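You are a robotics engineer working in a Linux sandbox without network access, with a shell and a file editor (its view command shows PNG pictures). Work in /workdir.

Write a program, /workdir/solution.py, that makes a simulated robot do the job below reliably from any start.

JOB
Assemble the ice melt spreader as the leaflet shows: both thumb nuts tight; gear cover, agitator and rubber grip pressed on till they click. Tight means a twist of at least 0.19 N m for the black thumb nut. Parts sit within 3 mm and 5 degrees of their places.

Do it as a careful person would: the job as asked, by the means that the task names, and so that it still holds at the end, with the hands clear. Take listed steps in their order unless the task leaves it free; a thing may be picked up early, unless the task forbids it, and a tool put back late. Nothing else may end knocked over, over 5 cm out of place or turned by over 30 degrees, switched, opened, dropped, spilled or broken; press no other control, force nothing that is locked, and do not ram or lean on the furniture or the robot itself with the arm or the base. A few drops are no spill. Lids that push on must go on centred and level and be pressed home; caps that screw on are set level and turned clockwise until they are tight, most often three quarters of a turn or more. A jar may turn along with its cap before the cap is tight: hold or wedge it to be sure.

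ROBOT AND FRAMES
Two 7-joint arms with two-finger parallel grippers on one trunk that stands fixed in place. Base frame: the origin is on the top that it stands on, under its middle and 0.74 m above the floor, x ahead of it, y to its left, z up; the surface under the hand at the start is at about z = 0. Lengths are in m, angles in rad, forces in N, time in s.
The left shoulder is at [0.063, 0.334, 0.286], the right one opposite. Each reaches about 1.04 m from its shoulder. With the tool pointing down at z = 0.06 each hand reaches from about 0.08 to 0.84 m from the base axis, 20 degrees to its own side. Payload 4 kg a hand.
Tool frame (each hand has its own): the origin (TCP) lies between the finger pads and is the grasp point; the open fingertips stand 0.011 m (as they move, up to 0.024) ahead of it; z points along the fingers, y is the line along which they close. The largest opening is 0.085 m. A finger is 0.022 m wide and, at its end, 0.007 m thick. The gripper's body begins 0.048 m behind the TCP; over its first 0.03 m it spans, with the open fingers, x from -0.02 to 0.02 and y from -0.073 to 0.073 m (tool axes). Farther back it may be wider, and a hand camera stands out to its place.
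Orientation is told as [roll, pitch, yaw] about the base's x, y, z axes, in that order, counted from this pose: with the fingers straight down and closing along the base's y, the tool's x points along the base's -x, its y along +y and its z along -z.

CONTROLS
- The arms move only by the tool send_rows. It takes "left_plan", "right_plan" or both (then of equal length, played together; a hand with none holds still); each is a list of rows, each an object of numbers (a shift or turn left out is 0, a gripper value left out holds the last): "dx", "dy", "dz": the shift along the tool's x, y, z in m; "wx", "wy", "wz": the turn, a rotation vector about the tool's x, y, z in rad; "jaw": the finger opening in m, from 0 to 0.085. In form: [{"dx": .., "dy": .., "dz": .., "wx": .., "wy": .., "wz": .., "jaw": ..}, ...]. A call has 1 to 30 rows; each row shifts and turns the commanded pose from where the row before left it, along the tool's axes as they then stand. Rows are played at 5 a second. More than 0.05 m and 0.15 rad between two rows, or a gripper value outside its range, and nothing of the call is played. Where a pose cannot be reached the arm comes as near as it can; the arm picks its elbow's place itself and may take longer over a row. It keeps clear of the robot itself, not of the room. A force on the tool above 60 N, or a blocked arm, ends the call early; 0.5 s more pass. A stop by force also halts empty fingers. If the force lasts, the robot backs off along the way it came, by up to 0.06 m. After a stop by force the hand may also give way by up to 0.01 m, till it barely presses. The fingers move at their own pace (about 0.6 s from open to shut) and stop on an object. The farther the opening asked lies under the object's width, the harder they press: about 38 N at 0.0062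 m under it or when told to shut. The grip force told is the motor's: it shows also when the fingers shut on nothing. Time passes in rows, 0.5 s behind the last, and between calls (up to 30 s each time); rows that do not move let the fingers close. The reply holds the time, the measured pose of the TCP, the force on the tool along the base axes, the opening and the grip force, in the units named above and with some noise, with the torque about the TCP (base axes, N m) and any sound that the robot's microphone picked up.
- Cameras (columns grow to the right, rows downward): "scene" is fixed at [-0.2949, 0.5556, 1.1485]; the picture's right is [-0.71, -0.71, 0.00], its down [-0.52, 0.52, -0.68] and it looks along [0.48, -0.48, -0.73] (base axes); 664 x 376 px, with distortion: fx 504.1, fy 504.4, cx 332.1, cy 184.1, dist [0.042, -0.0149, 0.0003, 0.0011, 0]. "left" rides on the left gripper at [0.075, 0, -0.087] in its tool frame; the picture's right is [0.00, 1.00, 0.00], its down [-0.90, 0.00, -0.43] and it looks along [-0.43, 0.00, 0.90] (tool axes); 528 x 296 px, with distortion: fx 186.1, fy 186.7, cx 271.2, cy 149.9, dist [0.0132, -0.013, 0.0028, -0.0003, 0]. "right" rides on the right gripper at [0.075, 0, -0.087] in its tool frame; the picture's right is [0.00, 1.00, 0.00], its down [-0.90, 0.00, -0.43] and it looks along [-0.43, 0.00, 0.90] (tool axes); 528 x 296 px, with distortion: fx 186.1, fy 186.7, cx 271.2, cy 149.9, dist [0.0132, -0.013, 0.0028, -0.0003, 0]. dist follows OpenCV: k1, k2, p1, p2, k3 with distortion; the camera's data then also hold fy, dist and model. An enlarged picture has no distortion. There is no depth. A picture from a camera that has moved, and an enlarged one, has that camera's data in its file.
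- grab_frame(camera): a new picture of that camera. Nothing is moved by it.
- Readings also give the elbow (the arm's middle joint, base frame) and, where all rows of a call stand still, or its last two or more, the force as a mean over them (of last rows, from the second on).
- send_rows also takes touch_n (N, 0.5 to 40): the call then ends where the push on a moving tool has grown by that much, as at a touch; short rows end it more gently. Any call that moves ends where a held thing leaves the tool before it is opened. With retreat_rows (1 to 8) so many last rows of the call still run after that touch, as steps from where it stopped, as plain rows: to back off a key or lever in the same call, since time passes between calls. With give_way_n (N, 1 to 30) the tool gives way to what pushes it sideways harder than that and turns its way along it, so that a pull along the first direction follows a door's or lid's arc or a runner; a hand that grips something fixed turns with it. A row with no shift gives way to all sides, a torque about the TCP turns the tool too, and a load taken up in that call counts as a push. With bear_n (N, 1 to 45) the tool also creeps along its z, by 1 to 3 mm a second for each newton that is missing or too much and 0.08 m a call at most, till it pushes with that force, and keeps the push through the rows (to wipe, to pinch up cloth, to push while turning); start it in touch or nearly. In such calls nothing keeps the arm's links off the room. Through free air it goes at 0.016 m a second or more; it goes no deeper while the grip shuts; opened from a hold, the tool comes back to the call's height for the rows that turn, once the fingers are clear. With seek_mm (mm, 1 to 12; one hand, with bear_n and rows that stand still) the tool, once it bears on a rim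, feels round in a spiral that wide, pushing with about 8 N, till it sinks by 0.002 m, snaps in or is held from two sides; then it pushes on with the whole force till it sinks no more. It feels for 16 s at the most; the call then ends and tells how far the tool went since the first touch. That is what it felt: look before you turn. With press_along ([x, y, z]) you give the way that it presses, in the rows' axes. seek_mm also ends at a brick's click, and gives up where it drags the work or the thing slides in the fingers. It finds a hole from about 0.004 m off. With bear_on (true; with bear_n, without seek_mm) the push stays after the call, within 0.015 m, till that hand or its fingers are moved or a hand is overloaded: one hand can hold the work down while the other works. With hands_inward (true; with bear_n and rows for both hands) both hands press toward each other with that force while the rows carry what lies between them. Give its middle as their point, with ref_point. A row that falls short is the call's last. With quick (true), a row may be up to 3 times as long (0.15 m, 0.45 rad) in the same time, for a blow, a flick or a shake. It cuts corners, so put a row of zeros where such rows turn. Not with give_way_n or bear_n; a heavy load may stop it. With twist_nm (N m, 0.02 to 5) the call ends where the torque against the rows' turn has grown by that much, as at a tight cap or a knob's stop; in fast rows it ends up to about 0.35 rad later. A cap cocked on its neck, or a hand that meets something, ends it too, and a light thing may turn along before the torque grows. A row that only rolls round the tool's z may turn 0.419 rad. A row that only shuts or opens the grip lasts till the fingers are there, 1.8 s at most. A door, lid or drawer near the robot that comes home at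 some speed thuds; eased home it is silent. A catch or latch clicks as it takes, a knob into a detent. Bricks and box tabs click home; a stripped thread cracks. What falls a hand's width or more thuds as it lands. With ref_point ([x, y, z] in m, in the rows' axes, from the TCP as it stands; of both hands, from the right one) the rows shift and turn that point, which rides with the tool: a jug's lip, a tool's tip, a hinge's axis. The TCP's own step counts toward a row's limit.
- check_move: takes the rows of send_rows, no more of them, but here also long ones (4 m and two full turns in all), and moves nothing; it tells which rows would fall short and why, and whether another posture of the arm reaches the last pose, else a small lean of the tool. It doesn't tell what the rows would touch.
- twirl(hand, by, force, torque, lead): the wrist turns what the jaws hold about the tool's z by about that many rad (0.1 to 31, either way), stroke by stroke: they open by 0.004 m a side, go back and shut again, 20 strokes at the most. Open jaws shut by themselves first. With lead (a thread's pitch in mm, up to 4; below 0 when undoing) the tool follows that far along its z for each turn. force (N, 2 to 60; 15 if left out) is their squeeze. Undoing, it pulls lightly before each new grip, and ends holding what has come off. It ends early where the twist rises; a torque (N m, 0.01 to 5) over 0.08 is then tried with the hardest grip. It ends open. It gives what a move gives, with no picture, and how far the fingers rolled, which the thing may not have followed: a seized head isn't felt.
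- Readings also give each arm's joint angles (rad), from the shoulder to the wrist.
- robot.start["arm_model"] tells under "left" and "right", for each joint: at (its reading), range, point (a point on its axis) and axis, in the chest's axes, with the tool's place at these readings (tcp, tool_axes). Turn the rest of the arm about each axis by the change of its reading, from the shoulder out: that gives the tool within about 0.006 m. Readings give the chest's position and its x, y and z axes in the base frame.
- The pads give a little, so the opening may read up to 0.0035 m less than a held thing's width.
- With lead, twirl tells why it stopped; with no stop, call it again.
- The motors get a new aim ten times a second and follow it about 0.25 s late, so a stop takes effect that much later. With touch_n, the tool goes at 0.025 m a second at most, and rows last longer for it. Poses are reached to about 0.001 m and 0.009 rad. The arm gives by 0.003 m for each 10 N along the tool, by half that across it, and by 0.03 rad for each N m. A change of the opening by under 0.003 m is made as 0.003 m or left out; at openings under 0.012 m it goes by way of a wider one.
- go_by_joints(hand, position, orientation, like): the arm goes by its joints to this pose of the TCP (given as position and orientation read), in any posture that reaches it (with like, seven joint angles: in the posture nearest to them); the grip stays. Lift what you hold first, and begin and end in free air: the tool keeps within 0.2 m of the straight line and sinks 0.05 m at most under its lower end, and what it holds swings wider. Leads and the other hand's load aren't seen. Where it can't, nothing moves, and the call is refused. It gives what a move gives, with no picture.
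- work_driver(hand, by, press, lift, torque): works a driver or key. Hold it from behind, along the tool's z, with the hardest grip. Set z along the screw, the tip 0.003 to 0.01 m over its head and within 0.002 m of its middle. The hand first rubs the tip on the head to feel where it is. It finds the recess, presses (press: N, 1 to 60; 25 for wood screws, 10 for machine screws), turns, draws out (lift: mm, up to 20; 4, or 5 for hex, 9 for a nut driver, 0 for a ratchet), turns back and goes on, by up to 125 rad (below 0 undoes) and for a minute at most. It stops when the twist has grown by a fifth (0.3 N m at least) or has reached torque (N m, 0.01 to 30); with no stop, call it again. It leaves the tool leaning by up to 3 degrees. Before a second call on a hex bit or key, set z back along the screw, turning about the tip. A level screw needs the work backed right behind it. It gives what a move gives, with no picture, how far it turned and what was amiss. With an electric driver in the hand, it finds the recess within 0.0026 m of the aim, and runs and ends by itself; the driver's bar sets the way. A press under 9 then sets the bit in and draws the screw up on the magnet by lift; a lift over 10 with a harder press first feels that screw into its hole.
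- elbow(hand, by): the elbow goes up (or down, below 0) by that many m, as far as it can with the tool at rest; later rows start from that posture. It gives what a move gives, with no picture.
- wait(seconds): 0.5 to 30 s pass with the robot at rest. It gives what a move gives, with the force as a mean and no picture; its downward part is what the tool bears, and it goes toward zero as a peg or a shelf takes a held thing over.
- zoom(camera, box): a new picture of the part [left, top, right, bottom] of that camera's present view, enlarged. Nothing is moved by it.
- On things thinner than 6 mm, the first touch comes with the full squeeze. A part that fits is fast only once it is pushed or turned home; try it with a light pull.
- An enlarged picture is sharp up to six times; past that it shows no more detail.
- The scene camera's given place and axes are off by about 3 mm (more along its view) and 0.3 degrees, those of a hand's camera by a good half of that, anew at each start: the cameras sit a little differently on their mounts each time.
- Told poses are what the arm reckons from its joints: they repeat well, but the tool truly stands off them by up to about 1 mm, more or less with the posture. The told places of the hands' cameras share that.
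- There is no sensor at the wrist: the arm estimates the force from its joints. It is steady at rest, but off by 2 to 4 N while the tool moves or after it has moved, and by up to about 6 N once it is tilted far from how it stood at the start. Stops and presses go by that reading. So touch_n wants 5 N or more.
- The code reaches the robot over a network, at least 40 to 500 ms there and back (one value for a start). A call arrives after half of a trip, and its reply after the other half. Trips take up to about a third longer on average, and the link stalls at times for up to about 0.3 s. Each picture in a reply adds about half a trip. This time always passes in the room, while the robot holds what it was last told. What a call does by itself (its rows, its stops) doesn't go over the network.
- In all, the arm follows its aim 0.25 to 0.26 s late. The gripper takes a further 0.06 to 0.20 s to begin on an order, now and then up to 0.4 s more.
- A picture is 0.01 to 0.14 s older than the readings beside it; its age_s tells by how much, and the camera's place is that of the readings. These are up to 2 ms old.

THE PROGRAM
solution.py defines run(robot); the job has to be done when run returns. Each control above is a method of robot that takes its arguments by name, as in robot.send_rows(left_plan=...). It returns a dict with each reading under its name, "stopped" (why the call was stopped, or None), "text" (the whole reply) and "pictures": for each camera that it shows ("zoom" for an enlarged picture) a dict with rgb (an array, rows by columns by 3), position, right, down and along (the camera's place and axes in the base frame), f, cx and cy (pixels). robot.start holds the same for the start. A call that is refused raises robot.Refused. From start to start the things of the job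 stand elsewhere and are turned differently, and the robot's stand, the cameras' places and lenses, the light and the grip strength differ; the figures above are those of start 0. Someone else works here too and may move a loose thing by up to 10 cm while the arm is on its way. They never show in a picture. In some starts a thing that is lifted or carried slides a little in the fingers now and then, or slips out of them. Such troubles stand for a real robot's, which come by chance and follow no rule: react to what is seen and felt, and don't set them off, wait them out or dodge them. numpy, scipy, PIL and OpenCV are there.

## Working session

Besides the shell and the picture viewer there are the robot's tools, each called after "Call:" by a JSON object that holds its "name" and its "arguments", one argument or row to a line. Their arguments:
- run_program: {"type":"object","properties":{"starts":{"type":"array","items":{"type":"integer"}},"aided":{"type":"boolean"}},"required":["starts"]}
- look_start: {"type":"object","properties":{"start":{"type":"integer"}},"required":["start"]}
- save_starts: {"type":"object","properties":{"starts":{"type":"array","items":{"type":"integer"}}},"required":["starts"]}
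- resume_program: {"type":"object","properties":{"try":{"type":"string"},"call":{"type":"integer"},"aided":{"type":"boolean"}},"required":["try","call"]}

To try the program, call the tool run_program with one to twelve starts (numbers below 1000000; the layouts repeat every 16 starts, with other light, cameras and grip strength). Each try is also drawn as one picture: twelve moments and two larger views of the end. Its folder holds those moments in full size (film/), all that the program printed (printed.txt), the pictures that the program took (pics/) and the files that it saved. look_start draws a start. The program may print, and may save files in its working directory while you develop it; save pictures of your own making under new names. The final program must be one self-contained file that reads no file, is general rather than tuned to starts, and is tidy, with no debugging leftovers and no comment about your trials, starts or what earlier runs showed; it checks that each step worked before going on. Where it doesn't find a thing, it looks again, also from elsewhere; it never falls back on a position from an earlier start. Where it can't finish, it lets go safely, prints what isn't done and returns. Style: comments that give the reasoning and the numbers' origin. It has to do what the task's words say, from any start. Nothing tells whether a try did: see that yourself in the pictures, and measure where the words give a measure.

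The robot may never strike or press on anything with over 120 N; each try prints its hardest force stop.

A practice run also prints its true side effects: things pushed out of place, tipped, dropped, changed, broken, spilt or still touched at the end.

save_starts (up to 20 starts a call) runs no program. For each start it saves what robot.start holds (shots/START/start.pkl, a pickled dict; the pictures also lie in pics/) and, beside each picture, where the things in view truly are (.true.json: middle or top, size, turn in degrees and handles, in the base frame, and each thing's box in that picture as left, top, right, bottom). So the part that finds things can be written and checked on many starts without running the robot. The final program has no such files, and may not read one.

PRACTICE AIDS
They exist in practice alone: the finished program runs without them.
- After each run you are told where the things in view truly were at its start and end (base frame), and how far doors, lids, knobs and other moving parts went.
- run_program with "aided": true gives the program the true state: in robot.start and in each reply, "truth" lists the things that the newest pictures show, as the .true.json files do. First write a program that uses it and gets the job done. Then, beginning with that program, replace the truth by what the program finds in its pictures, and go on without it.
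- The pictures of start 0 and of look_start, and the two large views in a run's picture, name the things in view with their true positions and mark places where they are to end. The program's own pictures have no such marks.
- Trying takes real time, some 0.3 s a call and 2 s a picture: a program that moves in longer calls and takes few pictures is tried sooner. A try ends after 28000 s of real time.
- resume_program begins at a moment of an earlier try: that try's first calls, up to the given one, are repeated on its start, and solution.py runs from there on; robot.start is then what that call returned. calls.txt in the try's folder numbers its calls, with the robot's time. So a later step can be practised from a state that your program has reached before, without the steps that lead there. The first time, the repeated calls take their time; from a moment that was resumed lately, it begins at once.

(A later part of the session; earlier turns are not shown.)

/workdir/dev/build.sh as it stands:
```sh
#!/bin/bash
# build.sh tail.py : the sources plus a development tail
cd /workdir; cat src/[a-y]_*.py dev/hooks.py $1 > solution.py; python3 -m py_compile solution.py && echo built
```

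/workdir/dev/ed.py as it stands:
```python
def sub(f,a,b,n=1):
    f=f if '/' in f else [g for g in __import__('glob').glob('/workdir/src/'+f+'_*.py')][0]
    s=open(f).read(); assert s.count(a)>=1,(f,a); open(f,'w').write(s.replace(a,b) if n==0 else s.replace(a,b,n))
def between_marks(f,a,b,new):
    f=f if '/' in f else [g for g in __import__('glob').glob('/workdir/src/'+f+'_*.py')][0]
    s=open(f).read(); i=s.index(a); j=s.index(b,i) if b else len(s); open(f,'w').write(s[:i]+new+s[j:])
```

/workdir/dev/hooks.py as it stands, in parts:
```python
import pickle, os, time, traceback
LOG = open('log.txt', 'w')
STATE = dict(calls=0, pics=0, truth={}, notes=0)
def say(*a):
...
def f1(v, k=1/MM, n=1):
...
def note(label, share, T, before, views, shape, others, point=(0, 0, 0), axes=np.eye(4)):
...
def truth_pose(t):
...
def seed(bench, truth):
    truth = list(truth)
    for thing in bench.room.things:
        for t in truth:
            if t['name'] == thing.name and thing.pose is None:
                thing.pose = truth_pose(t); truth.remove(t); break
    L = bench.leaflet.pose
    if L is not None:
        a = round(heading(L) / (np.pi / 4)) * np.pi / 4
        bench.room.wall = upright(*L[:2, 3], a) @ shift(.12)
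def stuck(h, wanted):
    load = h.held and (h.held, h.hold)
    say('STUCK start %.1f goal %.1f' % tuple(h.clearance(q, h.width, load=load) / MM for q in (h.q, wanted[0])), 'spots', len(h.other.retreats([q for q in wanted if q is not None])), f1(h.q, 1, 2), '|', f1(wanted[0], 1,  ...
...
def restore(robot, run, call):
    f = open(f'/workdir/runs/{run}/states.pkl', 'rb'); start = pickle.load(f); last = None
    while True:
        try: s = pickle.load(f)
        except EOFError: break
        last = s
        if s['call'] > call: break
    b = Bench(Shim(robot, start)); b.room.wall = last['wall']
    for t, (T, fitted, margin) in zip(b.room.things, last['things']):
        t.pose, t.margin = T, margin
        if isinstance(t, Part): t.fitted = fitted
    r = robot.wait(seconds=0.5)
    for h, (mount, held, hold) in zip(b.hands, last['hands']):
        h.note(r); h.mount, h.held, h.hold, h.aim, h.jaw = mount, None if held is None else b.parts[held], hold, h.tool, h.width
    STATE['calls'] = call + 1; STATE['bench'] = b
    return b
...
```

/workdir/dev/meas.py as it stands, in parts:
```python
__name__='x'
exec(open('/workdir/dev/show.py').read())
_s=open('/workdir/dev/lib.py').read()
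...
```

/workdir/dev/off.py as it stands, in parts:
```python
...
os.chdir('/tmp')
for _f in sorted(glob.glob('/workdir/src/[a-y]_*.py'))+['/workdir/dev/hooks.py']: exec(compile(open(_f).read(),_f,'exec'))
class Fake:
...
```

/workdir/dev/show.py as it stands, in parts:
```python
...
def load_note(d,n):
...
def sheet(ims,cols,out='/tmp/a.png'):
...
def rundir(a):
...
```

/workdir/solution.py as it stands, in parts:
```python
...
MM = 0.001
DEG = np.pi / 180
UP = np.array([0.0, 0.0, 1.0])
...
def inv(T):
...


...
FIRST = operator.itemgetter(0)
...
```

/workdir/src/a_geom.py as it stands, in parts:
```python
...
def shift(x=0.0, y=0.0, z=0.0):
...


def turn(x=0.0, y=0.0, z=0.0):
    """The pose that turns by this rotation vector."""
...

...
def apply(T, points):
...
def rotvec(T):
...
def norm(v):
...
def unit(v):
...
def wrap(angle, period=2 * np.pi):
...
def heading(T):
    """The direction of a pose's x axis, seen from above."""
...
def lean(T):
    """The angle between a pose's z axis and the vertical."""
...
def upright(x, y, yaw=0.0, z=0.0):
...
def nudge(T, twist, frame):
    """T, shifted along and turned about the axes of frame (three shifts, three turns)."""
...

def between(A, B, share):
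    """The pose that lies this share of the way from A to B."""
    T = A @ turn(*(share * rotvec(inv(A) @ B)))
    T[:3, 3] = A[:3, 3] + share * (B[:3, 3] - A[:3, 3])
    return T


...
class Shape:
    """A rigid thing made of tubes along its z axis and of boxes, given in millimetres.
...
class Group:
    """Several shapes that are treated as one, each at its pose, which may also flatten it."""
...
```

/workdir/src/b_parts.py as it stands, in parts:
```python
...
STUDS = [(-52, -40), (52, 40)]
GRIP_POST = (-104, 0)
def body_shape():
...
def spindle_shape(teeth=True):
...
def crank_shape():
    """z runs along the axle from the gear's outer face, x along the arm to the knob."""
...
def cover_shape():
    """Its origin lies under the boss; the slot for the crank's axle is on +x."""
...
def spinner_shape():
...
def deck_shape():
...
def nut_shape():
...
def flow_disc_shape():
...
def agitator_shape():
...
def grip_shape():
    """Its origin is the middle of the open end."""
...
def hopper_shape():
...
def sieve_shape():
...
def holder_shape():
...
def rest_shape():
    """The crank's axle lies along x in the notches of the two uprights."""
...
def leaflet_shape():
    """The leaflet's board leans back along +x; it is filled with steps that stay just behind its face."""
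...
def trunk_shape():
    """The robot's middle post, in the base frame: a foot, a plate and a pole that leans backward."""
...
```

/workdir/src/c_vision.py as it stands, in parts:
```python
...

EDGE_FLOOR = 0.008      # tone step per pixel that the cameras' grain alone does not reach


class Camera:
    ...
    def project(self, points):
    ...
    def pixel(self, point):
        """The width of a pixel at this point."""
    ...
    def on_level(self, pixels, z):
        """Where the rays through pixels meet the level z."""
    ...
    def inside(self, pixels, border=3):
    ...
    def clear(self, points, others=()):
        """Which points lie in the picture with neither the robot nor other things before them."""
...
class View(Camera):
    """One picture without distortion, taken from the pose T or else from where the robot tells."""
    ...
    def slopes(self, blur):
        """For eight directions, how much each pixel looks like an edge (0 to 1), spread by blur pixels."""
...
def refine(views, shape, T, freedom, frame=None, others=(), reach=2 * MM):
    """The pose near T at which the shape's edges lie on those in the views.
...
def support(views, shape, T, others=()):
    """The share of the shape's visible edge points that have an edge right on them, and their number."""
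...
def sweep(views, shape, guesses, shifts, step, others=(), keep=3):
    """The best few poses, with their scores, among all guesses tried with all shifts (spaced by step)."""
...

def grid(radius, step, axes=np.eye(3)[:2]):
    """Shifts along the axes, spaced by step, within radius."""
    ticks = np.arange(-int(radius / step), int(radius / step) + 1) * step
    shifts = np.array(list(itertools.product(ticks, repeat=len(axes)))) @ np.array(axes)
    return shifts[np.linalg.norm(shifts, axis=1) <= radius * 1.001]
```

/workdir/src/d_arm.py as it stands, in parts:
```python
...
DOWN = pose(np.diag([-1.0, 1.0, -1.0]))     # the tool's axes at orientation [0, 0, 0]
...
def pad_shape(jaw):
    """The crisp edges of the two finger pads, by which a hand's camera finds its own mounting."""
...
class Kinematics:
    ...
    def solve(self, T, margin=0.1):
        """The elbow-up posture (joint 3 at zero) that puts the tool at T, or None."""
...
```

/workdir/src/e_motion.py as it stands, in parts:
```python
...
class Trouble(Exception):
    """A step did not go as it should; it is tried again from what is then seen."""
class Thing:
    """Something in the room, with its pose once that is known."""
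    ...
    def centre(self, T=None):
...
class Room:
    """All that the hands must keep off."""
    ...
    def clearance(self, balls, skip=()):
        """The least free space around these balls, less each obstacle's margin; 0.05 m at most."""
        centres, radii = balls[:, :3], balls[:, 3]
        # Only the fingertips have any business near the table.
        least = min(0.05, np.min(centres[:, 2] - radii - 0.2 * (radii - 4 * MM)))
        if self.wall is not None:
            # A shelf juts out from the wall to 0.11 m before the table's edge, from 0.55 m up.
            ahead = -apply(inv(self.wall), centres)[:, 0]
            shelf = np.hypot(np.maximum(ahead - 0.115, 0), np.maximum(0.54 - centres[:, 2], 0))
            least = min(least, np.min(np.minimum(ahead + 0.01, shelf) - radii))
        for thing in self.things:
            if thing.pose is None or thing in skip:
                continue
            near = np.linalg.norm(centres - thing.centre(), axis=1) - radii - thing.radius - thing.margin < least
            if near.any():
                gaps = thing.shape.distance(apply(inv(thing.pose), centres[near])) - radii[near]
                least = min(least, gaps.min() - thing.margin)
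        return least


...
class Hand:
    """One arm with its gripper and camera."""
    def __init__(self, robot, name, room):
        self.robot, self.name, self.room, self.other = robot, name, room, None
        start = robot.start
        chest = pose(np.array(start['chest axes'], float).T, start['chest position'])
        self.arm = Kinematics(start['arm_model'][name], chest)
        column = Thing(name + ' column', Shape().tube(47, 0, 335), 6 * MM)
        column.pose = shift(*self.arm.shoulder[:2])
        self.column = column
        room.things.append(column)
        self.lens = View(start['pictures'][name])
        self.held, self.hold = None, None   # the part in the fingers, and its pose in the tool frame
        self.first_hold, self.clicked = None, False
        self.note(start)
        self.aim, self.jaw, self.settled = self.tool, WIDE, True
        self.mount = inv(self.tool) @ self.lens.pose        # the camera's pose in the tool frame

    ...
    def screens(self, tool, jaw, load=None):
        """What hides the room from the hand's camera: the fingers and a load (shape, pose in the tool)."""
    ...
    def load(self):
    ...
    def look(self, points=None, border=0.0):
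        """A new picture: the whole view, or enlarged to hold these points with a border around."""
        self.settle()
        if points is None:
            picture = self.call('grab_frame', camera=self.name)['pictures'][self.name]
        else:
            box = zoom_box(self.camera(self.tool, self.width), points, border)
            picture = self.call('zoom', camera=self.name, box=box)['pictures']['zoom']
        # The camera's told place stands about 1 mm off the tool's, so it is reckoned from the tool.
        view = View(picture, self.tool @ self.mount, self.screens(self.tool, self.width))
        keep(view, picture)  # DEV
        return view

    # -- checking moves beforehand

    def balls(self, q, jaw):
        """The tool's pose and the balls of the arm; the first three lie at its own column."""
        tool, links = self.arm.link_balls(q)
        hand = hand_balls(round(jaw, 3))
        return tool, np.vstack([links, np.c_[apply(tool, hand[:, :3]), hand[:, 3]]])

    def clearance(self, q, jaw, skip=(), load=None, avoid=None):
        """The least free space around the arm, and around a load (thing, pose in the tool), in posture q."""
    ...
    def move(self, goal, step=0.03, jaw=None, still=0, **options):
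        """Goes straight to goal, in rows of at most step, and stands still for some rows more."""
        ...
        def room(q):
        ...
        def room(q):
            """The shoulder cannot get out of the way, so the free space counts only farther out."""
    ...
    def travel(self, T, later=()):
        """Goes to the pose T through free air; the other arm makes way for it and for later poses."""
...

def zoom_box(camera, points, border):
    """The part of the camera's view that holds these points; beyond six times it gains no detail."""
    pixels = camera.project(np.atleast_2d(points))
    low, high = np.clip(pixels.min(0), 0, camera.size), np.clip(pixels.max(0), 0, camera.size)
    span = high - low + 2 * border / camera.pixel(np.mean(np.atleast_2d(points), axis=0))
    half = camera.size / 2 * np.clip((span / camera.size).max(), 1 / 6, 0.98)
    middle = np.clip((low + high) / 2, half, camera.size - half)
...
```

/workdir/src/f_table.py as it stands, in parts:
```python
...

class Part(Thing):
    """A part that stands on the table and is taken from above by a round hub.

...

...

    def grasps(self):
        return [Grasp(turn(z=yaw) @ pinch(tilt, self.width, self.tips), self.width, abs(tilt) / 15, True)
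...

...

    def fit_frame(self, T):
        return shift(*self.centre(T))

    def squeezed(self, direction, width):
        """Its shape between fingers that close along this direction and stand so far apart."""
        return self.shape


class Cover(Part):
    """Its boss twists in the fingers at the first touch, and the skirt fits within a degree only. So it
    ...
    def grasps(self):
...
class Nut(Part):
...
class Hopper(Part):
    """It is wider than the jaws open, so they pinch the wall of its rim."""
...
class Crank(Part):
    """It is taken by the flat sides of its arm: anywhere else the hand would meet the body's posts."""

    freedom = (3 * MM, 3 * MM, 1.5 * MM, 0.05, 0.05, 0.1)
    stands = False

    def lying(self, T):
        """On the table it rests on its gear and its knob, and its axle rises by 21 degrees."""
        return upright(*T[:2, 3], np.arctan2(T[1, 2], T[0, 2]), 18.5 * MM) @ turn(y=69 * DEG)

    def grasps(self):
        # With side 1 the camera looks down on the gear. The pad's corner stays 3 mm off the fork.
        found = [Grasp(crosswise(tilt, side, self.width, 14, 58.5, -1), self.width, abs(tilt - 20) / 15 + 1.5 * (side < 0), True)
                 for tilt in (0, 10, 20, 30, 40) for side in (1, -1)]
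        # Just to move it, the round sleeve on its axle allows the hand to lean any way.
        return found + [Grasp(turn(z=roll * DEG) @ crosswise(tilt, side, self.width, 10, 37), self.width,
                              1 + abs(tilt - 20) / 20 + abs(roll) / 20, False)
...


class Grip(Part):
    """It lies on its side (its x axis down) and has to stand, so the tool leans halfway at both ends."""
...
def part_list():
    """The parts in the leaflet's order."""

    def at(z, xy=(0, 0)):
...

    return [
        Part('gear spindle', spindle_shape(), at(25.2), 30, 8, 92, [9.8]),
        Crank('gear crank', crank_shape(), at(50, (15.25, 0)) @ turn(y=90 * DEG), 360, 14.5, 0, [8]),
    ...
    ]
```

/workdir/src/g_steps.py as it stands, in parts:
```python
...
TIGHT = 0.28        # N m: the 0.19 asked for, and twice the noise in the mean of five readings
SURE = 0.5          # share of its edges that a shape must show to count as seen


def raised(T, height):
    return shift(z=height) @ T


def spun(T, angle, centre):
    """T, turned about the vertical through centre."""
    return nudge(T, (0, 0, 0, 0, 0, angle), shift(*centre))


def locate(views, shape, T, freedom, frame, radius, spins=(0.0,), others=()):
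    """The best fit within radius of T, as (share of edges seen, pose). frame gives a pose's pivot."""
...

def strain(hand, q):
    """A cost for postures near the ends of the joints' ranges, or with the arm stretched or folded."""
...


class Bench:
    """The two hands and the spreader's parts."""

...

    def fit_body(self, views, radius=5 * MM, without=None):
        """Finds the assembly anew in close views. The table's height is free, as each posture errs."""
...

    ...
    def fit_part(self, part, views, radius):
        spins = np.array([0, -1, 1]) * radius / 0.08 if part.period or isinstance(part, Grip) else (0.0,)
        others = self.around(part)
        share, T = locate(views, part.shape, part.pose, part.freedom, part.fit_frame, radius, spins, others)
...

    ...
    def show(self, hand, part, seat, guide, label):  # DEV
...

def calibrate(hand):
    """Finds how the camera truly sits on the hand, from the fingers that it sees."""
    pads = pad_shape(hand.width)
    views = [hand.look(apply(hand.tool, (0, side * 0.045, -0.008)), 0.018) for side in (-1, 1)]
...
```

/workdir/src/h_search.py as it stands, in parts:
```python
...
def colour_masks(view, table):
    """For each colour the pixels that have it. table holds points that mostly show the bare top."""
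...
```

```bash
cd /workdir && grep -h " pads " runs/*/log.txt | sort -u | cut -c1-80 | head -30
```

```text
n1 pads s0.99 d -0.2 1.4 -1.1 r 0.1 -0.1 -0.0
n1 pads s0.99 d -0.7 -0.4 -3.1 r 0.0 0.0 -0.1
n1 pads s0.99 d 0.7 -0.6 -0.6 r -0.0 -0.0 -0.0
n1 pads s1.00 d 0.6 -0.7 -0.6 r -0.0 -0.0 -0.0
n1 pads s1.00 d 1.7 0.3 0.8 r 0.0 -0.0 0.0
n1 pads s1.00 d 1.9 -0.7 -2.2 r -0.0 -0.0 0.1
n1 pads s1.00 d 2.4 -1.0 -2.3 r 0.0 -0.1 0.0
n2 pads s0.99 d -2.3 -0.4 1.7 r 0.0 0.1 -0.0
n2 pads s1.00 d -0.2 -1.0 0.6 r -0.1 -0.0 0.0
n2 pads s1.00 d 0.0 -1.0 -0.8 r -0.1 -0.0 0.1
n2 pads s1.00 d 0.0 -1.1 -0.8 r -0.1 -0.0 0.1
n2 pads s1.00 d 0.2 0.0 -0.5 r 0.0 0.1 0.0
n2 pads s1.00 d 0.3 -0.2 0.3 r -0.1 0.0 0.1
n2 pads s1.00 d 2.2 1.5 -5.8 r 0.0 -0.0 0.1
```

```bash
cd /workdir && mv src/g_steps.py src/h_steps.py && mv src/h_search.py src/g_search.py && cat > /tmp/e8.py <<'EOF'
exec(open('/workdir/dev/ed.py').read())
# helpers move forward
between_marks('h', "def raised(T, height):", "def strain", "")
sub('h', "SURE = 0.5          # share of its edges that a shape must show to count as seen\n", "")
sub('a', "def between(A, B, share):", '''def raised(T, height):
    return shift(z=height) @ T


def spun(T, angle, centre):
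    """T, turned about the vertical through centre."""
    return nudge(T, (0, 0, 0, 0, 0, angle), shift(*centre))


def between(A, B, share):''')
sub('c', "does not reach\n", "does not reach\nSURE = 0.5              # share of its edges that a shape must show to count as seen; chance gives up to 0.4\n")
sub('c', "def grid(radius", '''def best_fit(views, shape, guesses, freedom, frame, others, reach=2 * MM):
    """The best of the guesses once refined, as (share of edges seen, pose). frame gives a pose's pivot."""
    found = []
    for guess in guesses:
        T = refine(views, shape, guess, freedom, frame(guess), others, reach)
        share, count = support(views, shape, T, others)
        found.append((share * count / (count + 5), T))
    return max(found, key=FIRST)


def locate(views, shape, T, freedom, frame, radius, spins=(0.0,), others=()):
    """The best fit within radius of T, turned by about one of the spins."""
    step = max(radius / 8, 1.5 * MM)
    found = sweep(views, shape, [spun(T, angle, frame(T)[:3, 3]) for angle in spins], grid(radius, step), step, others, 2)
    return best_fit(views, shape, [T] + [guess for _, guess in found], freedom, frame, others, max(step, 2 * MM))


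def grid(radius''')
sub('e', '''            ahead = -apply(inv(self.wall), centres)[:, 0]
''', '''            # The wall's direction is taken from the leaflet, which stands askew by up to 5 degrees.
            local = apply(inv(self.wall), centres)
            ahead = -local[:, 0] - 0.08 * np.abs(local[:, 1])
''')
between_marks('f', "class Part(Thing):", "    def grasps(self):", '''class Loose(Thing):
    """A thing that stands loose on the table. It has this colour, and it looks the same again after a
    turn by period degrees (0: after any turn)."""

    # How far a fit may move it from the guess: it stands level, on a table known to a millimetre.
    freedom = (3 * MM, 3 * MM, 0.7 * MM, 0.004, 0.004, 0.1)

    def __init__(self, name, shape, colour, period):
        super().__init__(name, shape)
        self.colour, self.period, self.lost = colour, period * DEG, True
        self.mark = self.outline        # the points that enclose what has its colour

    def rests(self):
        """The ways in which it may lie on the table, as poses at the origin."""
        return [np.eye(4)]

    def spins(self, rest):
        """Headings to try for it, so close that none of its points moves by over 8 mm between two."""
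        period = self.period if lean(rest) < 0.1 else 2 * np.pi
        return np.linspace(0, period, 1 + int(period / min(8 * MM / self.radius, 15 * DEG)), endpoint=False)

    def fit_frame(self, T):
        return shift(*self.centre(T))


class Part(Loose):
    """A part that stands on the table and is taken from above by a round hub.

    seat is its pose in the body's frame. width is the hub's, tips the fingertips' height on the part,
    and guides the heights above its seat at which it meets a shaft, post or rim (all in millimetres)."""

    stands = True
    tilts = (0, 15, -15, 30, -30, 45, -45)

    def __init__(self, name, shape, colour, period, seat, width, tips, guides, clicks=False, on_spindle=False):
        super().__init__(name, shape, colour, period)
        self.seat, self.clicks, self.on_spindle = seat, clicks, on_spindle
        self.width, self.tips, self.guides = width * MM, tips, np.array(guides) * MM
        self.fitted = None      # its pose in the body's frame once it is in

''')
sub('f', '''    def fit_frame(self, T):
        return shift(*self.centre(T))

    def squeezed''', '''    def squeezed''')
sub('f', '''    stands = False

    def lying(self, T):
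        """On the table it rests on its gear and its knob, and its axle rises by 21 degrees."""
''', '''    stands = False

    def __init__(self, *arguments):
        super().__init__(*arguments)
        self.mark = self.outline[self.outline[:, 2] > 68 * MM]      # only its knob is red

    def rests(self):
        return [self.lying(turn(y=90 * DEG)), shift(z=50 * MM) @ turn(y=90 * DEG)]

    def lying(self, T):
        """Out of its rest it lies on its gear and its knob, and its axle rises by 21 degrees."""
''')
sub('f', '''    stands = False

    def lying(self, T):
        return upright(''', '''    stands = False

    def rests(self):
        return [self.lying(turn(y=90 * DEG))]

    def lying(self, T):
        return upright(''')
between_marks('f', "        Part('gear spindle'", None, '''        Part('gear spindle', spindle_shape(), 'plain', 30, at(25.2), 8, 92, [9.8]),
        Crank('gear crank', crank_shape(), 'red', 360, at(50, (15.25, 0)) @ turn(y=90 * DEG), 14.5, 0, [8]),
        Cover('gear cover', cover_shape(), 'plain', 360, at(50), 22, 27.8, [68.5, 6], clicks=True, on_spindle=True),
        Part('spinner disc', spinner_shape(), 'orange', 90, at(86), 20, 12.5, [56.5], on_spindle=True),
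        Part('hopper deck', deck_shape(), 'plain', 180, at(110), 57, 6.5, [32, 12], on_spindle=True),
        *[Nut('black thumb nut', nut_shape(), 'plain', 0, at(114, stud), 25, 3, [8]) for stud in STUDS],
        Part('flow disc', flow_disc_shape(), 'yellow', 180, at(114), 16.6, 8, [28], on_spindle=True),
        Part('agitator', agitator_shape(), 'red', 180, at(133), 16.8, 9, [9], clicks=True, on_spindle=True),
        Grip('rubber grip', grip_shape(), 'plain', 0, at(28, GRIP_POST), 28, 0, [83], clicks=True),
        Hopper('hopper', hopper_shape(), 'blue', 0, at(114), 3, 65, [13]),
        Part('lump sieve', sieve_shape(), 'plain', 30, at(172), 16, 9, [22]),
    ]
''')
between_marks('h', "class Bench:", "    def fit_body", '''class Bench(Table):
    """The assembling of the spreader."""

    def __init__(self, robot):
        super().__init__(robot)
        self.passages = {}

    # -- measuring the assembly

''')
open('/workdir/src/g_search.py','a').write('''

def hull(pixels):
    return cv2.convexHull(np.float32(pixels))


def centroid(outline):
    moments = cv2.moments(outline)
    return np.array([moments['m10'], moments['m01']]) / max(moments['m00'], 1e-6)


def patches(mask):
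    """The convex outlines of a mask's patches; small gaps are closed, as those between a sieve's ribs."""
    count, labels, stats, _ = cv2.connectedComponentsWithStats(cv2.morphologyEx(mask, cv2.MORPH_CLOSE, np.ones((3, 3))))
    corners = np.array([(0.5, 0), (-0.5, 0), (0, 0.5), (0, -0.5)])[:, None]
    return [hull(np.vstack(np.argwhere(labels == i)[:, ::-1] + corners)) for i in range(1, count) if stats[i, 4] > 12]


def placings(view, patch, thing, mark):
    """Poses in which the thing's mark would cover this patch, with the shares of overlap, the best first."""
    found, area = [], cv2.contourArea(patch)
    for rest in thing.rests():
        for angle in thing.spins(rest):
            T = turn(z=angle) @ rest
            middle = apply(T, mark).mean(0)
            spot = view.on_level(centroid(patch), middle[2])[0]
            T = shift(*spot - middle) @ T
            outline = hull(view.project(apply(T, mark)))
            if not 0.25 < area / cv2.contourArea(outline) < 4:
                break
            T = shift(*spot - view.on_level(centroid(outline), middle[2])[0]) @ T
            outline = outline + np.float32(centroid(patch) - centroid(outline))
            common = cv2.intersectConvexConvex(outline, patch)[0]
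            found.append((common / (area + cv2.contourArea(outline) - common), T))
    found.sort(key=FIRST, reverse=True)
    # A small mark tells nothing of the heading, so all poses that do nearly as well are kept.
    return [entry for entry in found if entry[0] > max(0.4, found[0][0] - (0.12 if mark is thing.outline else 1))]


class Table:
    """The two hands, and the things that they have found."""

    def __init__(self, robot):
        self.robot, self.room = robot, Room()
        self.hands = [Hand(robot, name, self.room) for name in ('left', 'right')]
        self.hands[0].other, self.hands[1].other = self.hands[::-1]
        self.body, self.parts = Loose('spreader body', body_shape(), 'blue', 360), part_list()
        self.holder, self.rest = Loose('spindle holder', holder_shape(), 'wood', 90), Loose('crank rest', rest_shape(), 'wood', 360)
        self.leaflet, self.trunk = Thing('spreader leaflet', leaflet_shape(), 20 * MM), Thing('trunk', trunk_shape(), 10 * MM)
        self.trunk.pose = np.eye(4)
        self.room.things += [self.body, *self.parts, self.holder, self.rest, self.leaflet, self.trunk]

    def mounted(self):
        return [part for part in self.parts if part.fitted is not None]

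    def assembly(self, without=None):
        return Group([(self.body.shape, np.eye(4))] + [(p.shape, p.fitted) for p in self.mounted() if p is not without])

    def set_body(self, T):
        self.body.pose = T
        for part in self.mounted():
            part.pose = T @ part.fitted

    def known(self):
        return [thing for thing in self.room.things if thing.pose is not None and not getattr(thing, 'lost', False)]

    def around(self, thing, point):
        """The other things that may hide what lies at this point."""
        return [(other.shape, other.pose) for other in self.known()
                if other is not thing and norm(other.centre() - point) < other.radius + 0.15]

    def top(self, T=None):
        """Points on the table's top, which is 1.3 m wide and 0.86 m deep, before the leaflet at T."""
        points = [(x, y, 0) for x in np.arange(-0.68, 0.05, 0.03) for y in np.arange(-0.6, 0.61, 0.03)]
        return apply(self.leaflet.pose if T is None else T, [p for p in points if p[0] < -0.1 or abs(p[1]) > 0.23])

    def find_leaflet(self):
        """The leaflet is the one tall thing on the table and stands at its far edge, before the wall."""
        shape = self.leaflet.shape
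        face = np.array([(-95 + 143 * s, y, 3 + 261 * s) for s in np.linspace(0.05, 0.95, 12) for y in range(-195, 196, 26)]) * MM
        guesses = [turn(z=angle * DEG) @ shift(x, y) for angle in range(-72, 73, 4)
                   for x in np.arange(0.3, 0.9, 0.125) for y in np.arange(-0.5, 0.51, 0.125)]
        for attempt in range(3):
            views = [hand.look() for hand in self.hands] + [View(self.robot.grab_frame(camera='scene')['pictures']['scene'])]
            found = []
            for _, T in sweep(views, shape, guesses, grid(0.09, 0.015), 0.015, keep=15):
                spins = [spun(T, angle * DEG, T[:3, 3]) for angle in range(-2, 3)]
                score, T = sweep(views, shape, spins, grid(0.016, 0.004), 0.004)[0]
                # Planks and table edges also make long lines, but only print has edges in all directions.
                busy = [0.0]
                for view in views:
                    x, y = np.round(view.project(apply(T, face)[view.clear(apply(T, face))])).astype(int).T
                    busy += list(view.slopes(0.015 / view.pixel(T[:3, 3]))[:, y, x].min(0))
                found.append((score * min(1, np.percentile(busy, 30) / 0.035), T))
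            score, T = max(found, key=FIRST)
            say(f'leaflet {score:.2f}', against(self.leaflet, T))  # DEV
            if score > 0.36 - 0.03 * attempt:
                self.leaflet.pose, self.room.wall = T, T @ shift(0.12)
                return
            # Up and toward its own shoulder a hand meets nothing, and it sees more of the table.
            for hand in self.hands:
                hand.move(shift(*0.06 * (unit((hand.arm.shoulder - hand.tool[:3, 3]) * (1, 1, 0)) + UP)) @ hand.aim)
        raise Trouble('the leaflet is not to be seen')

    def missing(self):
        """The things that are to be looked for, the largest first: they may hold or mimic smaller ones."""
        return sorted([thing for thing in self.room.things if getattr(thing, 'lost', False)], key=lambda thing: -thing.radius)

    def confirm(self, hand, thing, guesses):
        """Tries the guesses on an enlarged picture, and takes the thing as found if one of them fits."""
        shape = self.assembly() if thing is self.body else thing.shape
        views = [hand.look(np.vstack([apply(T, thing.outline) for T in guesses]), 10 * MM)]
        others = self.around(thing, thing.centre(guesses[0]))
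        found = sweep(views, shape, guesses, grid(12 * MM, 2 * MM), 2 * MM, others, 5)
        share, T = best_fit(views, shape, [T for _, T in found], thing.freedom, thing.fit_frame, others, 4 * MM)
        seen = views[0].clear(apply(T, thing.outline), others).mean()
        note('find ' + thing.name, share, T, T, views, shape, others)  # DEV
        say(f'  {thing.name} {share:.2f} seen {seen:.2f}', against(thing, T))  # DEV
        if share > 0.6 and seen > 0.5:
            thing.pose, thing.lost = T, False
            if thing is self.body:
                self.set_body(T)

    def scan(self, hand):
        """Looks for the missing things where the hand's camera shows patches of their colours."""
        if not hand.calibrated and not hand.held:
            hand.calibrate()
        view = hand.look()
        note('scan', 0, np.eye(4), np.eye(4), [view], Shape(), [])  # DEV
        seen = {colour: patches(mask) for colour, mask in colour_masks(view, self.top()).items() if colour != 'table'}
        spindle, top = self.parts[0], hull(self.top()[:, :2])
        for thing in self.missing():
            taken = [hull(view.project(apply(other.pose, other.outline))) for other in self.known()
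                     if other not in (self.holder, self.rest) and view.clear(other.centre()[None])[0]]
            free = [patch for patch in seen[thing.colour]
                    if all(cv2.pointPolygonTest(outline, centroid(patch), False) < 0 for outline in taken)]
            options = []
            for found in filter(None, (placings(view, patch, thing, thing.mark) for patch in free)):
                spot = apply(found[0][1], thing.mark).mean(0)
                if cv2.pointPolygonTest(top, spot[:2], True) > -0.1 and norm(spot - view.eye) < 0.7 \\
                        and view.clear(spot[None], [(self.leaflet.shape, self.leaflet.pose)])[0]:
                    options.append((found[0][0], [T for _, T in found]))
            for _, guesses in sorted(options, key=FIRST, reverse=True)[:3]:
                if thing.lost:
                    self.confirm(hand, thing, guesses)
        # The spindle's steel mirrors the table, so it is looked for in its holder.
        if spindle.lost and not self.holder.lost and view.clear(self.holder.centre()[None])[0]:
            self.confirm(hand, spindle, [self.holder.pose @ upright(0, 0, angle * DEG, 5 * MM) for angle in range(0, 30, 5)])

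    def covered(self, hand, T, points):
        """Which points the hand's camera would see well, with the tool at T."""
        camera = hand.camera(T, hand.width, hand.load())
        near = np.linalg.norm((points - camera.eye)[:, :2], axis=1) < 0.8 * camera.eye[2]
        return near & camera.inside(camera.project(points), 25) & camera.clear(points)

    def search(self, wanted, near):
        """Looks from place to place till the wanted things are found, first around the point near."""
        points = self.top()
        interest = 1 / (1 + (np.linalg.norm(points - near, axis=1) / (0.15 if len(wanted) < 3 else 0.6)) ** 2)
        for hand in self.hands:
            seen = self.covered(hand, hand.tool, points)
            if interest[seen].sum() > 0.05 * interest.sum() and hand.tool[2, 3] > 0.2 and any(thing.lost for thing in wanted):
                self.scan(hand)
                interest[seen] *= 0.25
        places = []
        for hand, spot, yaw in itertools.product(self.hands, grid(0.6, 0.12) + (0.39, 0, 0.3), np.arange(4) * np.pi / 2):
            T = shift(*spot) @ turn(z=yaw) @ DOWN
            q = hand.arm.solve(T, 0.3) if any(thing.lost for thing in wanted) else None
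            if q is not None and hand.clearance(q, hand.width, load=hand.held and (hand.held, hand.hold)) > 0.04:
                places.append((hand, T, q, self.covered(hand, T, points)))
        for _ in range(10):
            if not places or not any(thing.lost for thing in wanted):
                break
            # A hand that holds a part is left at rest if the other one can do as well.
            worth = [interest[seen].sum() / (4 + norm(q - hand.q) + strain(hand, q) + 6 * bool(hand.held)) for hand, _, q, seen in places]
            hand, T, _, seen = places.pop(int(np.argmax(worth)))
            try:
                hand.travel(T)
            except Trouble:
                continue
            say('lookout', hand.name, f1(T[:3, 3], n=0), f'{heading(T @ DOWN) / DEG:.0f}')  # DEV
            self.scan(hand)
            interest[seen] *= 0.25
''')
# strain and calibrate move
s=open('/workdir/src/h_steps.py').read(); i=s.index('def strain'); j=s.index('class Bench')
open('/workdir/src/h_steps.py','w').write(s[:i]+s[j:s.index('\n\ndef calibrate')])
sub('e', "def zoom_box(", s[i:j]+"def zoom_box(")
sub('e', "    # -- checking moves beforehand\n", '''    def calibrate(self):
        """Finds how the camera truly sits on the hand, from the fingers that it sees."""
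        pads = pad_shape(self.width)
        views = [self.look(apply(self.tool, (0, side * (self.width / 2 + 3 * MM), -0.008)), 0.018) for side in (-1, 1)]
        for view in views:
            view.screens = []
        eye = views[0].pose
        guess = sweep(views, pads, [self.tool], grid(8 * MM, 0.7 * MM, np.eye(3)), 0.7 * MM)[0][1]
        T = refine(views, pads, guess, (2 * MM,) * 3 + (0.004,) * 3, eye, reach=1 * MM)
        note('pads', support(views, pads, T)[0], T, self.tool, views, pads, ())  # DEV
        if support(views, pads, T)[0] > 0.8:
            self.mount, self.calibrated = inv(T) @ eye, True

    # -- checking moves beforehand
''')
sub('e', "self.first_hold, self.clicked = None, False", "self.first_hold, self.clicked, self.calibrated = None, False, False")
sub('e', "self.screens(self.tool, self.width))\n        keep", "self.screens(self.tool, self.width))\n        keep")
sub('h', "self.around(part)", "self.around(part, part.centre())", 0)
sub('/workdir/dev/hooks.py', "def stuck(", '''def against(thing, T):
    """error against the start truth, if there is any"""
    ts = [t for t in STATE.get('truth0', []) if t['name'] == thing.name]
    if not ts: return f1(thing.centre(T), n=0) + ' yaw %.0f' % (heading(T) / DEG)
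    G = min(map(truth_pose, ts), key=lambda G: norm(thing.centre(G) - thing.centre(T)))
    r = rotvec(T @ inv(G)); p = getattr(thing, 'period', 2 * np.pi)
    a = wrap(r[2], p) if p else (np.arccos(np.clip(T[:3, 2] @ G[:3, 2], -1, 1)))
    return 'err ' + f1(thing.centre(T) - thing.centre(G), n=0) + ' yaw %.0f' % (a / DEG)
def stuck(''')
sub('/workdir/dev/hooks.py', "thing.pose = truth_pose(t); truth.remove(t); break", "thing.pose = truth_pose(t); thing.lost = False; truth.remove(t); break")
sub('/workdir/dev/hooks.py', """        a = round(heading(L) / (np.pi / 4)) * np.pi / 4
        bench.room.wall = upright(*L[:2, 3], a) @ shift(.12)""", "        bench.room.wall = L @ shift(.12)")
sub('/workdir/dev/hooks.py', "t.pose, t.margin = T, margin", "t.pose, t.margin, t.lost = T, margin, T is None")
sub('/workdir/dev/hooks.py', "h.note(r); h.mount", "h.note(r); h.calibrated = True; h.mount")
EOF
python3 /tmp/e8.py; cat > dev/tail4.py <<'EOF'
def load_truth(robot):
    """the layouts repeat, so the saved starts tell where things are"""
    import json, glob
    for n in range(16):
        s = pickle.load(open(f'/workdir/shots/{n}/start.pkl', 'rb'))
        if all(norm(np.array(s[k]) - robot.start[k]) < 0.004 for k in ('left_position', 'right_position')):
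            STATE['truth0'] = [t for m in (n, 96 + n + 16 * (n < 4)) for f in glob.glob(f'/workdir/shots/{m}/pics/*.true.json') for t in json.load(open(f))['things']]
def run(robot):
    load_truth(robot)
    bench = STATE['bench'] = Bench(robot)
    bench.find_leaflet()
    bench.search(bench.missing(), apply(bench.leaflet.pose, (-0.35, 0, 0)))
    say('missing', [t.name for t in bench.missing()], 'cpu %.0f' % time.process_time())
EOF
dev/build.sh dev/tail4.py
```

```text
built
```

Call:
{"name": "run_program", "arguments": {
  "starts": [116,119],
  "aided": true
}}

```text
start 116: the program ran to its end; ended at 97 s after 74 calls; force stops 0; side effects: none; picture: runs/031_start116/film.png
truly, at the start (base frame, m): spreader body middle [0.238, -0.208, 0.061], turned -72.0 degrees; gear spindle middle [0.33, -0.027, 0.064], turned -62.0 degrees; gear crank middle [0.302, -0.45, 0.025], turned -95.0 degrees; spinner disc middle [0.184, 0.219, 0.011], turned -11.0 degrees; hopper deck middle [0.561, 0.274, 0.009], turned 30.0 degrees; flow disc middle [0.428, -0.103, 0.01], turned 106.0 degrees; hopper middle [0.551, -0.564, 0.04], turned -131.0 degrees; lump sieve middle [0.073, -0.501, 0.012], turned -97.0 degrees; gear cover middle [0.16, 0.045, 0.018], turned 141.0 degrees; black thumb nut middle [0.287, 0.097, 0.008], turned 122.0 degrees; black thumb nut middle [0.196, -0.06, 0.008], turned -76.0 degrees; agitator middle [0.045, -0.157, 0.009], turned -93.0 degrees; rubber grip middle [0.179, -0.372, 0.015], turned -7.0 degrees; spreader leaflet middle [0.618, -0.143, 0.133], turned -86.0 degrees; crank rest middle [0.46, -0.297, 0.027], turned -90.0 degrees; spindle holder middle [0.33, -0.027, 0.008], turned -62.0 degrees
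truly, at the end (base frame, m): spreader body middle [0.238, -0.208, 0.061], turned -72.0 degrees; gear spindle middle [0.33, -0.027, 0.064], turned -62.0 degrees; gear crank middle [0.302, -0.45, 0.025], turned -95.0 degrees; spinner disc middle [0.184, 0.219, 0.011], turned -11.0 degrees; hopper deck middle [0.561, 0.274, 0.009], turned 30.0 degrees; flow disc middle [0.428, -0.103, 0.01], turned 106.0 degrees; hopper middle [0.551, -0.564, 0.04], turned -131.0 degrees; lump sieve middle [0.073, -0.501, 0.012], turned -97.0 degrees; gear cover middle [0.16, 0.045, 0.018], turned 141.0 degrees; black thumb nut middle [0.287, 0.097, 0.008], turned 122.0 degrees; black thumb nut middle [0.196, -0.06, 0.008], turned -76.0 degrees; agitator middle [0.045, -0.157, 0.009], turned -93.0 degrees; rubber grip middle [0.179, -0.372, 0.015], turned -7.0 degrees; crank rest middle [0.46, -0.297, 0.027], turned -90.0 degrees
leaflet 0.47 620 -142 129 yaw 4
  spreader body 0.35 seen 1.00 541 -544 62 yaw -57
  hopper deck 0.96 seen 1.00 561 274 8 yaw 30
  hopper 0.84 seen 1.00 552 -565 42 yaw -0
  gear spindle 0.93 seen 1.00 330 -27 59 yaw -2
  gear crank 0.61 seen 1.00 305 -452 23 yaw -83
  crank rest 0.95 seen 1.00 461 -299 26 yaw -90
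  spindle holder 0.25 seen 1.00 422 -103 7 yaw 50
  spindle holder 0.70 seen 0.88 462 -295 7 yaw -0
  flow disc 0.98 seen 1.00 429 -104 10 yaw 106
  black thumb nut 0.71 seen 1.00 288 96 8 yaw 0
  rubber grip 0.45 seen 0.78 294 -255 14 yaw 107
lookout left 150 -120 300 0
  spreader body 0.64 seen 0.86 234 -208 59 yaw -71
  lump sieve 0.50 seen 0.12 15 21 12 yaw 6
  lump sieve 0.26 seen 1.00 166 48 12 yaw -1
  gear cover 0.90 seen 1.00 161 45 18 yaw 141
  rubber grip 0.87 seen 1.00 177 -372 16 yaw -5
  spinner disc 0.82 seen 1.00 184 218 12 yaw 79
  agitator 0.93 seen 1.00 45 -158 9 yaw 87
  black thumb nut 0.75 seen 1.00 197 -61 8 yaw -0
lookout left 30 120 300 0
  lump sieve 0.33 seen 0.06 87 -404 12 yaw 12
lookout right 150 -480 300 0
lookout left 390 240 300 90
  lump sieve 0.07 seen 0.88 -143 309 12 yaw 1
lookout left 30 -120 300 0
  lump sieve 0.28 seen 0.12 54 355 12 yaw 7
lookout right 150 -480 300 180
  lump sieve 0.29 seen 0.18 159 51 12 yaw 5
lookout left 390 120 300 180
  lump sieve 0.23 seen 0.52 542 267 12 yaw -1
lookout right 390 -480 300 -90
lookout left 390 360 300 -90
lookout right 390 -600 300 -90
  lump sieve 0.89 seen 1.00 73 -501 11 yaw 23
missing [] cpu 14

start 119: the program ran to its end; ended at 117 s after 81 calls; force stops 0; side effects: none; picture: runs/031_start119/film.png
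truly, at the start (base frame, m): spreader body middle [0.368, -0.236, 0.061], turned 46.0 degrees; gear spindle middle [0.31, 0.03, 0.064], turned -46.0 degrees; gear crank middle [0.481, -0.384, 0.025], turned 32.0 degrees; spinner disc middle [0.071, 0.079, 0.011], turned 46.0 degrees; hopper deck middle [0.16, 0.234, 0.009], turned 84.0 degrees; flow disc middle [0.214, 0.003, 0.01], turned -92.0 degrees; hopper middle [0.701, -0.313, 0.04], turned -144.0 degrees; lump sieve middle [0.419, -0.518, 0.012], turned -164.0 degrees; gear cover middle [0.128, -0.053, 0.018], turned 142.0 degrees; black thumb nut middle [0.428, -0.305, 0.008], turned 22.0 degrees; black thumb nut middle [0.167, -0.287, 0.008], turned -32.0 degrees; agitator middle [0.347, -0.056, 0.009], turned 58.0 degrees; rubber grip middle [0.235, -0.207, 0.015], turned 100.0 degrees; spreader leaflet middle [0.507, 0.081, 0.133], turned -50.0 degrees; crank rest middle [0.535, -0.168, 0.027], turned -45.0 degrees; spindle holder middle [0.31, 0.03, 0.008], turned -46.0 degrees
truly, at the end (base frame, m): spreader body middle [0.368, -0.236, 0.061], turned 46.0 degrees; gear spindle middle [0.31, 0.03, 0.064], turned -46.0 degrees; gear crank middle [0.481, -0.384, 0.025], turned 32.0 degrees; spinner disc middle [0.071, 0.079, 0.011], turned 46.0 degrees; hopper deck middle [0.16, 0.234, 0.009], turned 84.0 degrees; flow disc middle [0.214, 0.003, 0.01], turned -92.0 degrees; hopper middle [0.701, -0.313, 0.04], turned -144.0 degrees; lump sieve middle [0.419, -0.518, 0.012], turned -164.0 degrees; gear cover middle [0.128, -0.053, 0.018], turned 142.0 degrees; black thumb nut middle [0.428, -0.305, 0.008], turned 22.0 degrees; black thumb nut middle [0.167, -0.287, 0.008], turned -32.0 degrees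; agitator middle [0.347, -0.056, 0.009], turned 58.0 degrees; rubber grip middle [0.235, -0.207, 0.015], turned 100.0 degrees; crank rest middle [0.535, -0.168, 0.027], turned -45.0 degrees; spreader leaflet middle [0.507, 0.081, 0.133], turned -50.0 degrees
leaflet 0.49 510 83 129 yaw 40
  spreader body 0.90 seen 1.00 369 -236 61 yaw 46
  hopper 0.09 seen 0.47 685 -319 40 yaw -0
  gear spindle 0.93 seen 1.00 310 31 59 yaw 14
  gear crank 0.78 seen 1.00 482 -385 23 yaw 31
  crank rest 0.91 seen 1.00 537 -168 26 yaw -45
  rubber grip 0.23 seen 0.74 730 -402 14 yaw -38
  rubber grip 0.48 seen 1.00 411 -515 15 yaw 179
  spindle holder 0.52 seen 0.88 533 -168 8 yaw 46
  agitator 0.77 seen 1.00 348 -56 9 yaw 58
  black thumb nut 0.39 seen 1.00 381 -529 7 yaw 0
  black thumb nut 0.34 seen 1.00 381 -530 7 yaw 0
  gear cover 0.28 seen 0.93 237 -213 18 yaw -117
  rubber grip 0.87 seen 1.00 235 -208 14 yaw 99
  spindle holder 0.47 seen 0.50 539 -162 7 yaw 39
  spindle holder 0.24 seen 0.88 212 -7 8 yaw 20
  flow disc 0.93 seen 1.00 214 3 9 yaw 88
  black thumb nut 0.53 seen 1.00 410 -521 8 yaw -0
  black thumb nut 0.78 seen 1.00 428 -305 8 yaw -0
  black thumb nut 0.54 seen 1.00 410 -521 8 yaw -0
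lookout left 30 -120 300 0
  hopper deck 0.92 seen 1.00 161 234 8 yaw 84
  lump sieve 0.13 seen 1.00 137 -54 12 yaw 6
  gear cover 0.91 seen 1.00 128 -53 18 yaw 142
  spinner disc 0.21 seen 0.64 72 85 11 yaw 63
  spindle holder 0.92 seen 0.62 310 29 8 yaw 44
  black thumb nut 0.77 seen 1.00 167 -288 8 yaw -0
lookout left 150 120 300 0
  lump sieve 0.22 seen 0.15 32 -22 12 yaw 25
  lump sieve 0.35 seen 0.24 58 -338 12 yaw 4
  spinner disc 0.97 seen 1.00 72 79 11 yaw 46
lookout right 270 -360 300 180
lookout right 30 120 300 -90
lookout right 630 -360 300 -90
  hopper 0.88 seen 1.00 700 -314 40 yaw 0
lookout right 390 -600 300 -90
lookout left 30 -120 300 90
lookout right 270 120 300 0
lookout right 30 120 300 0
lookout right 630 -240 300 -90
missing ['lump sieve'] cpu 13
```

```bash
cd /workdir && cat > dev/masks.py <<'EOF'
import sys
argv=sys.argv; sys.argv=argv[:1]
exec(open('/workdir/dev/show.py').read()); exec(open('/workdir/dev/hooks.py').read().replace("open('log.txt', 'w')","open('/tmp/log.txt','w')"))
d=rundir(argv[1]); ims=[]
scans=[l.split()[0][1:] for l in open(d+'/log.txt') if l.startswith('n') and ' scan ' in l]
PAL=dict(table=(200,200,200),wood=(40,110,160),blue=(255,0,0),yellow=(0,255,255),orange=(0,128,255),red=(0,0,255),plain=(0,0,0))
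top=np.array([(x,y,0) for x in np.arange(.1,.55,.03) for y in np.arange(-.5,.3,.03)])
for i in map(int,argv[2:]):
    v=load_note(d,scans[i])['views'][0]; m=colour_masks(v,top); im=np.zeros_like(v.rgb)
    for k,c in PAL.items(): im[m[k]>0]=c
    for k in m:
        if k!='table':
            for p in patches(m[k]): cv2.polylines(im,[np.int32(p)],True,(0,200,0),1)
    ims+=[v.rgb[:,:,::-1],im]
sheet(ims,2); 
EOF
python3 dev/masks.py 119 1 4 7; cp /tmp/a.png /tmp/b.png; grep "find gear crank\|find spreader body" runs/031_start116/log.txt; python3 dev/show.py 116 3 1 $(grep "find gear crank\|find spreader body" runs/031_start116/log.txt | cut -d' ' -f1 | tr -d n)
```

```text
n3 find spreader body s0.35 d 0.0 0.0 0.0 r 0.0 0.0 0.0
n7 find gear crank s0.61 d 0.0 0.0 0.0 r 0.0 0.0 0.0
n17 find spreader body s0.64 d 0.0 0.0 0.0 r 0.0 0.0 0.0
```

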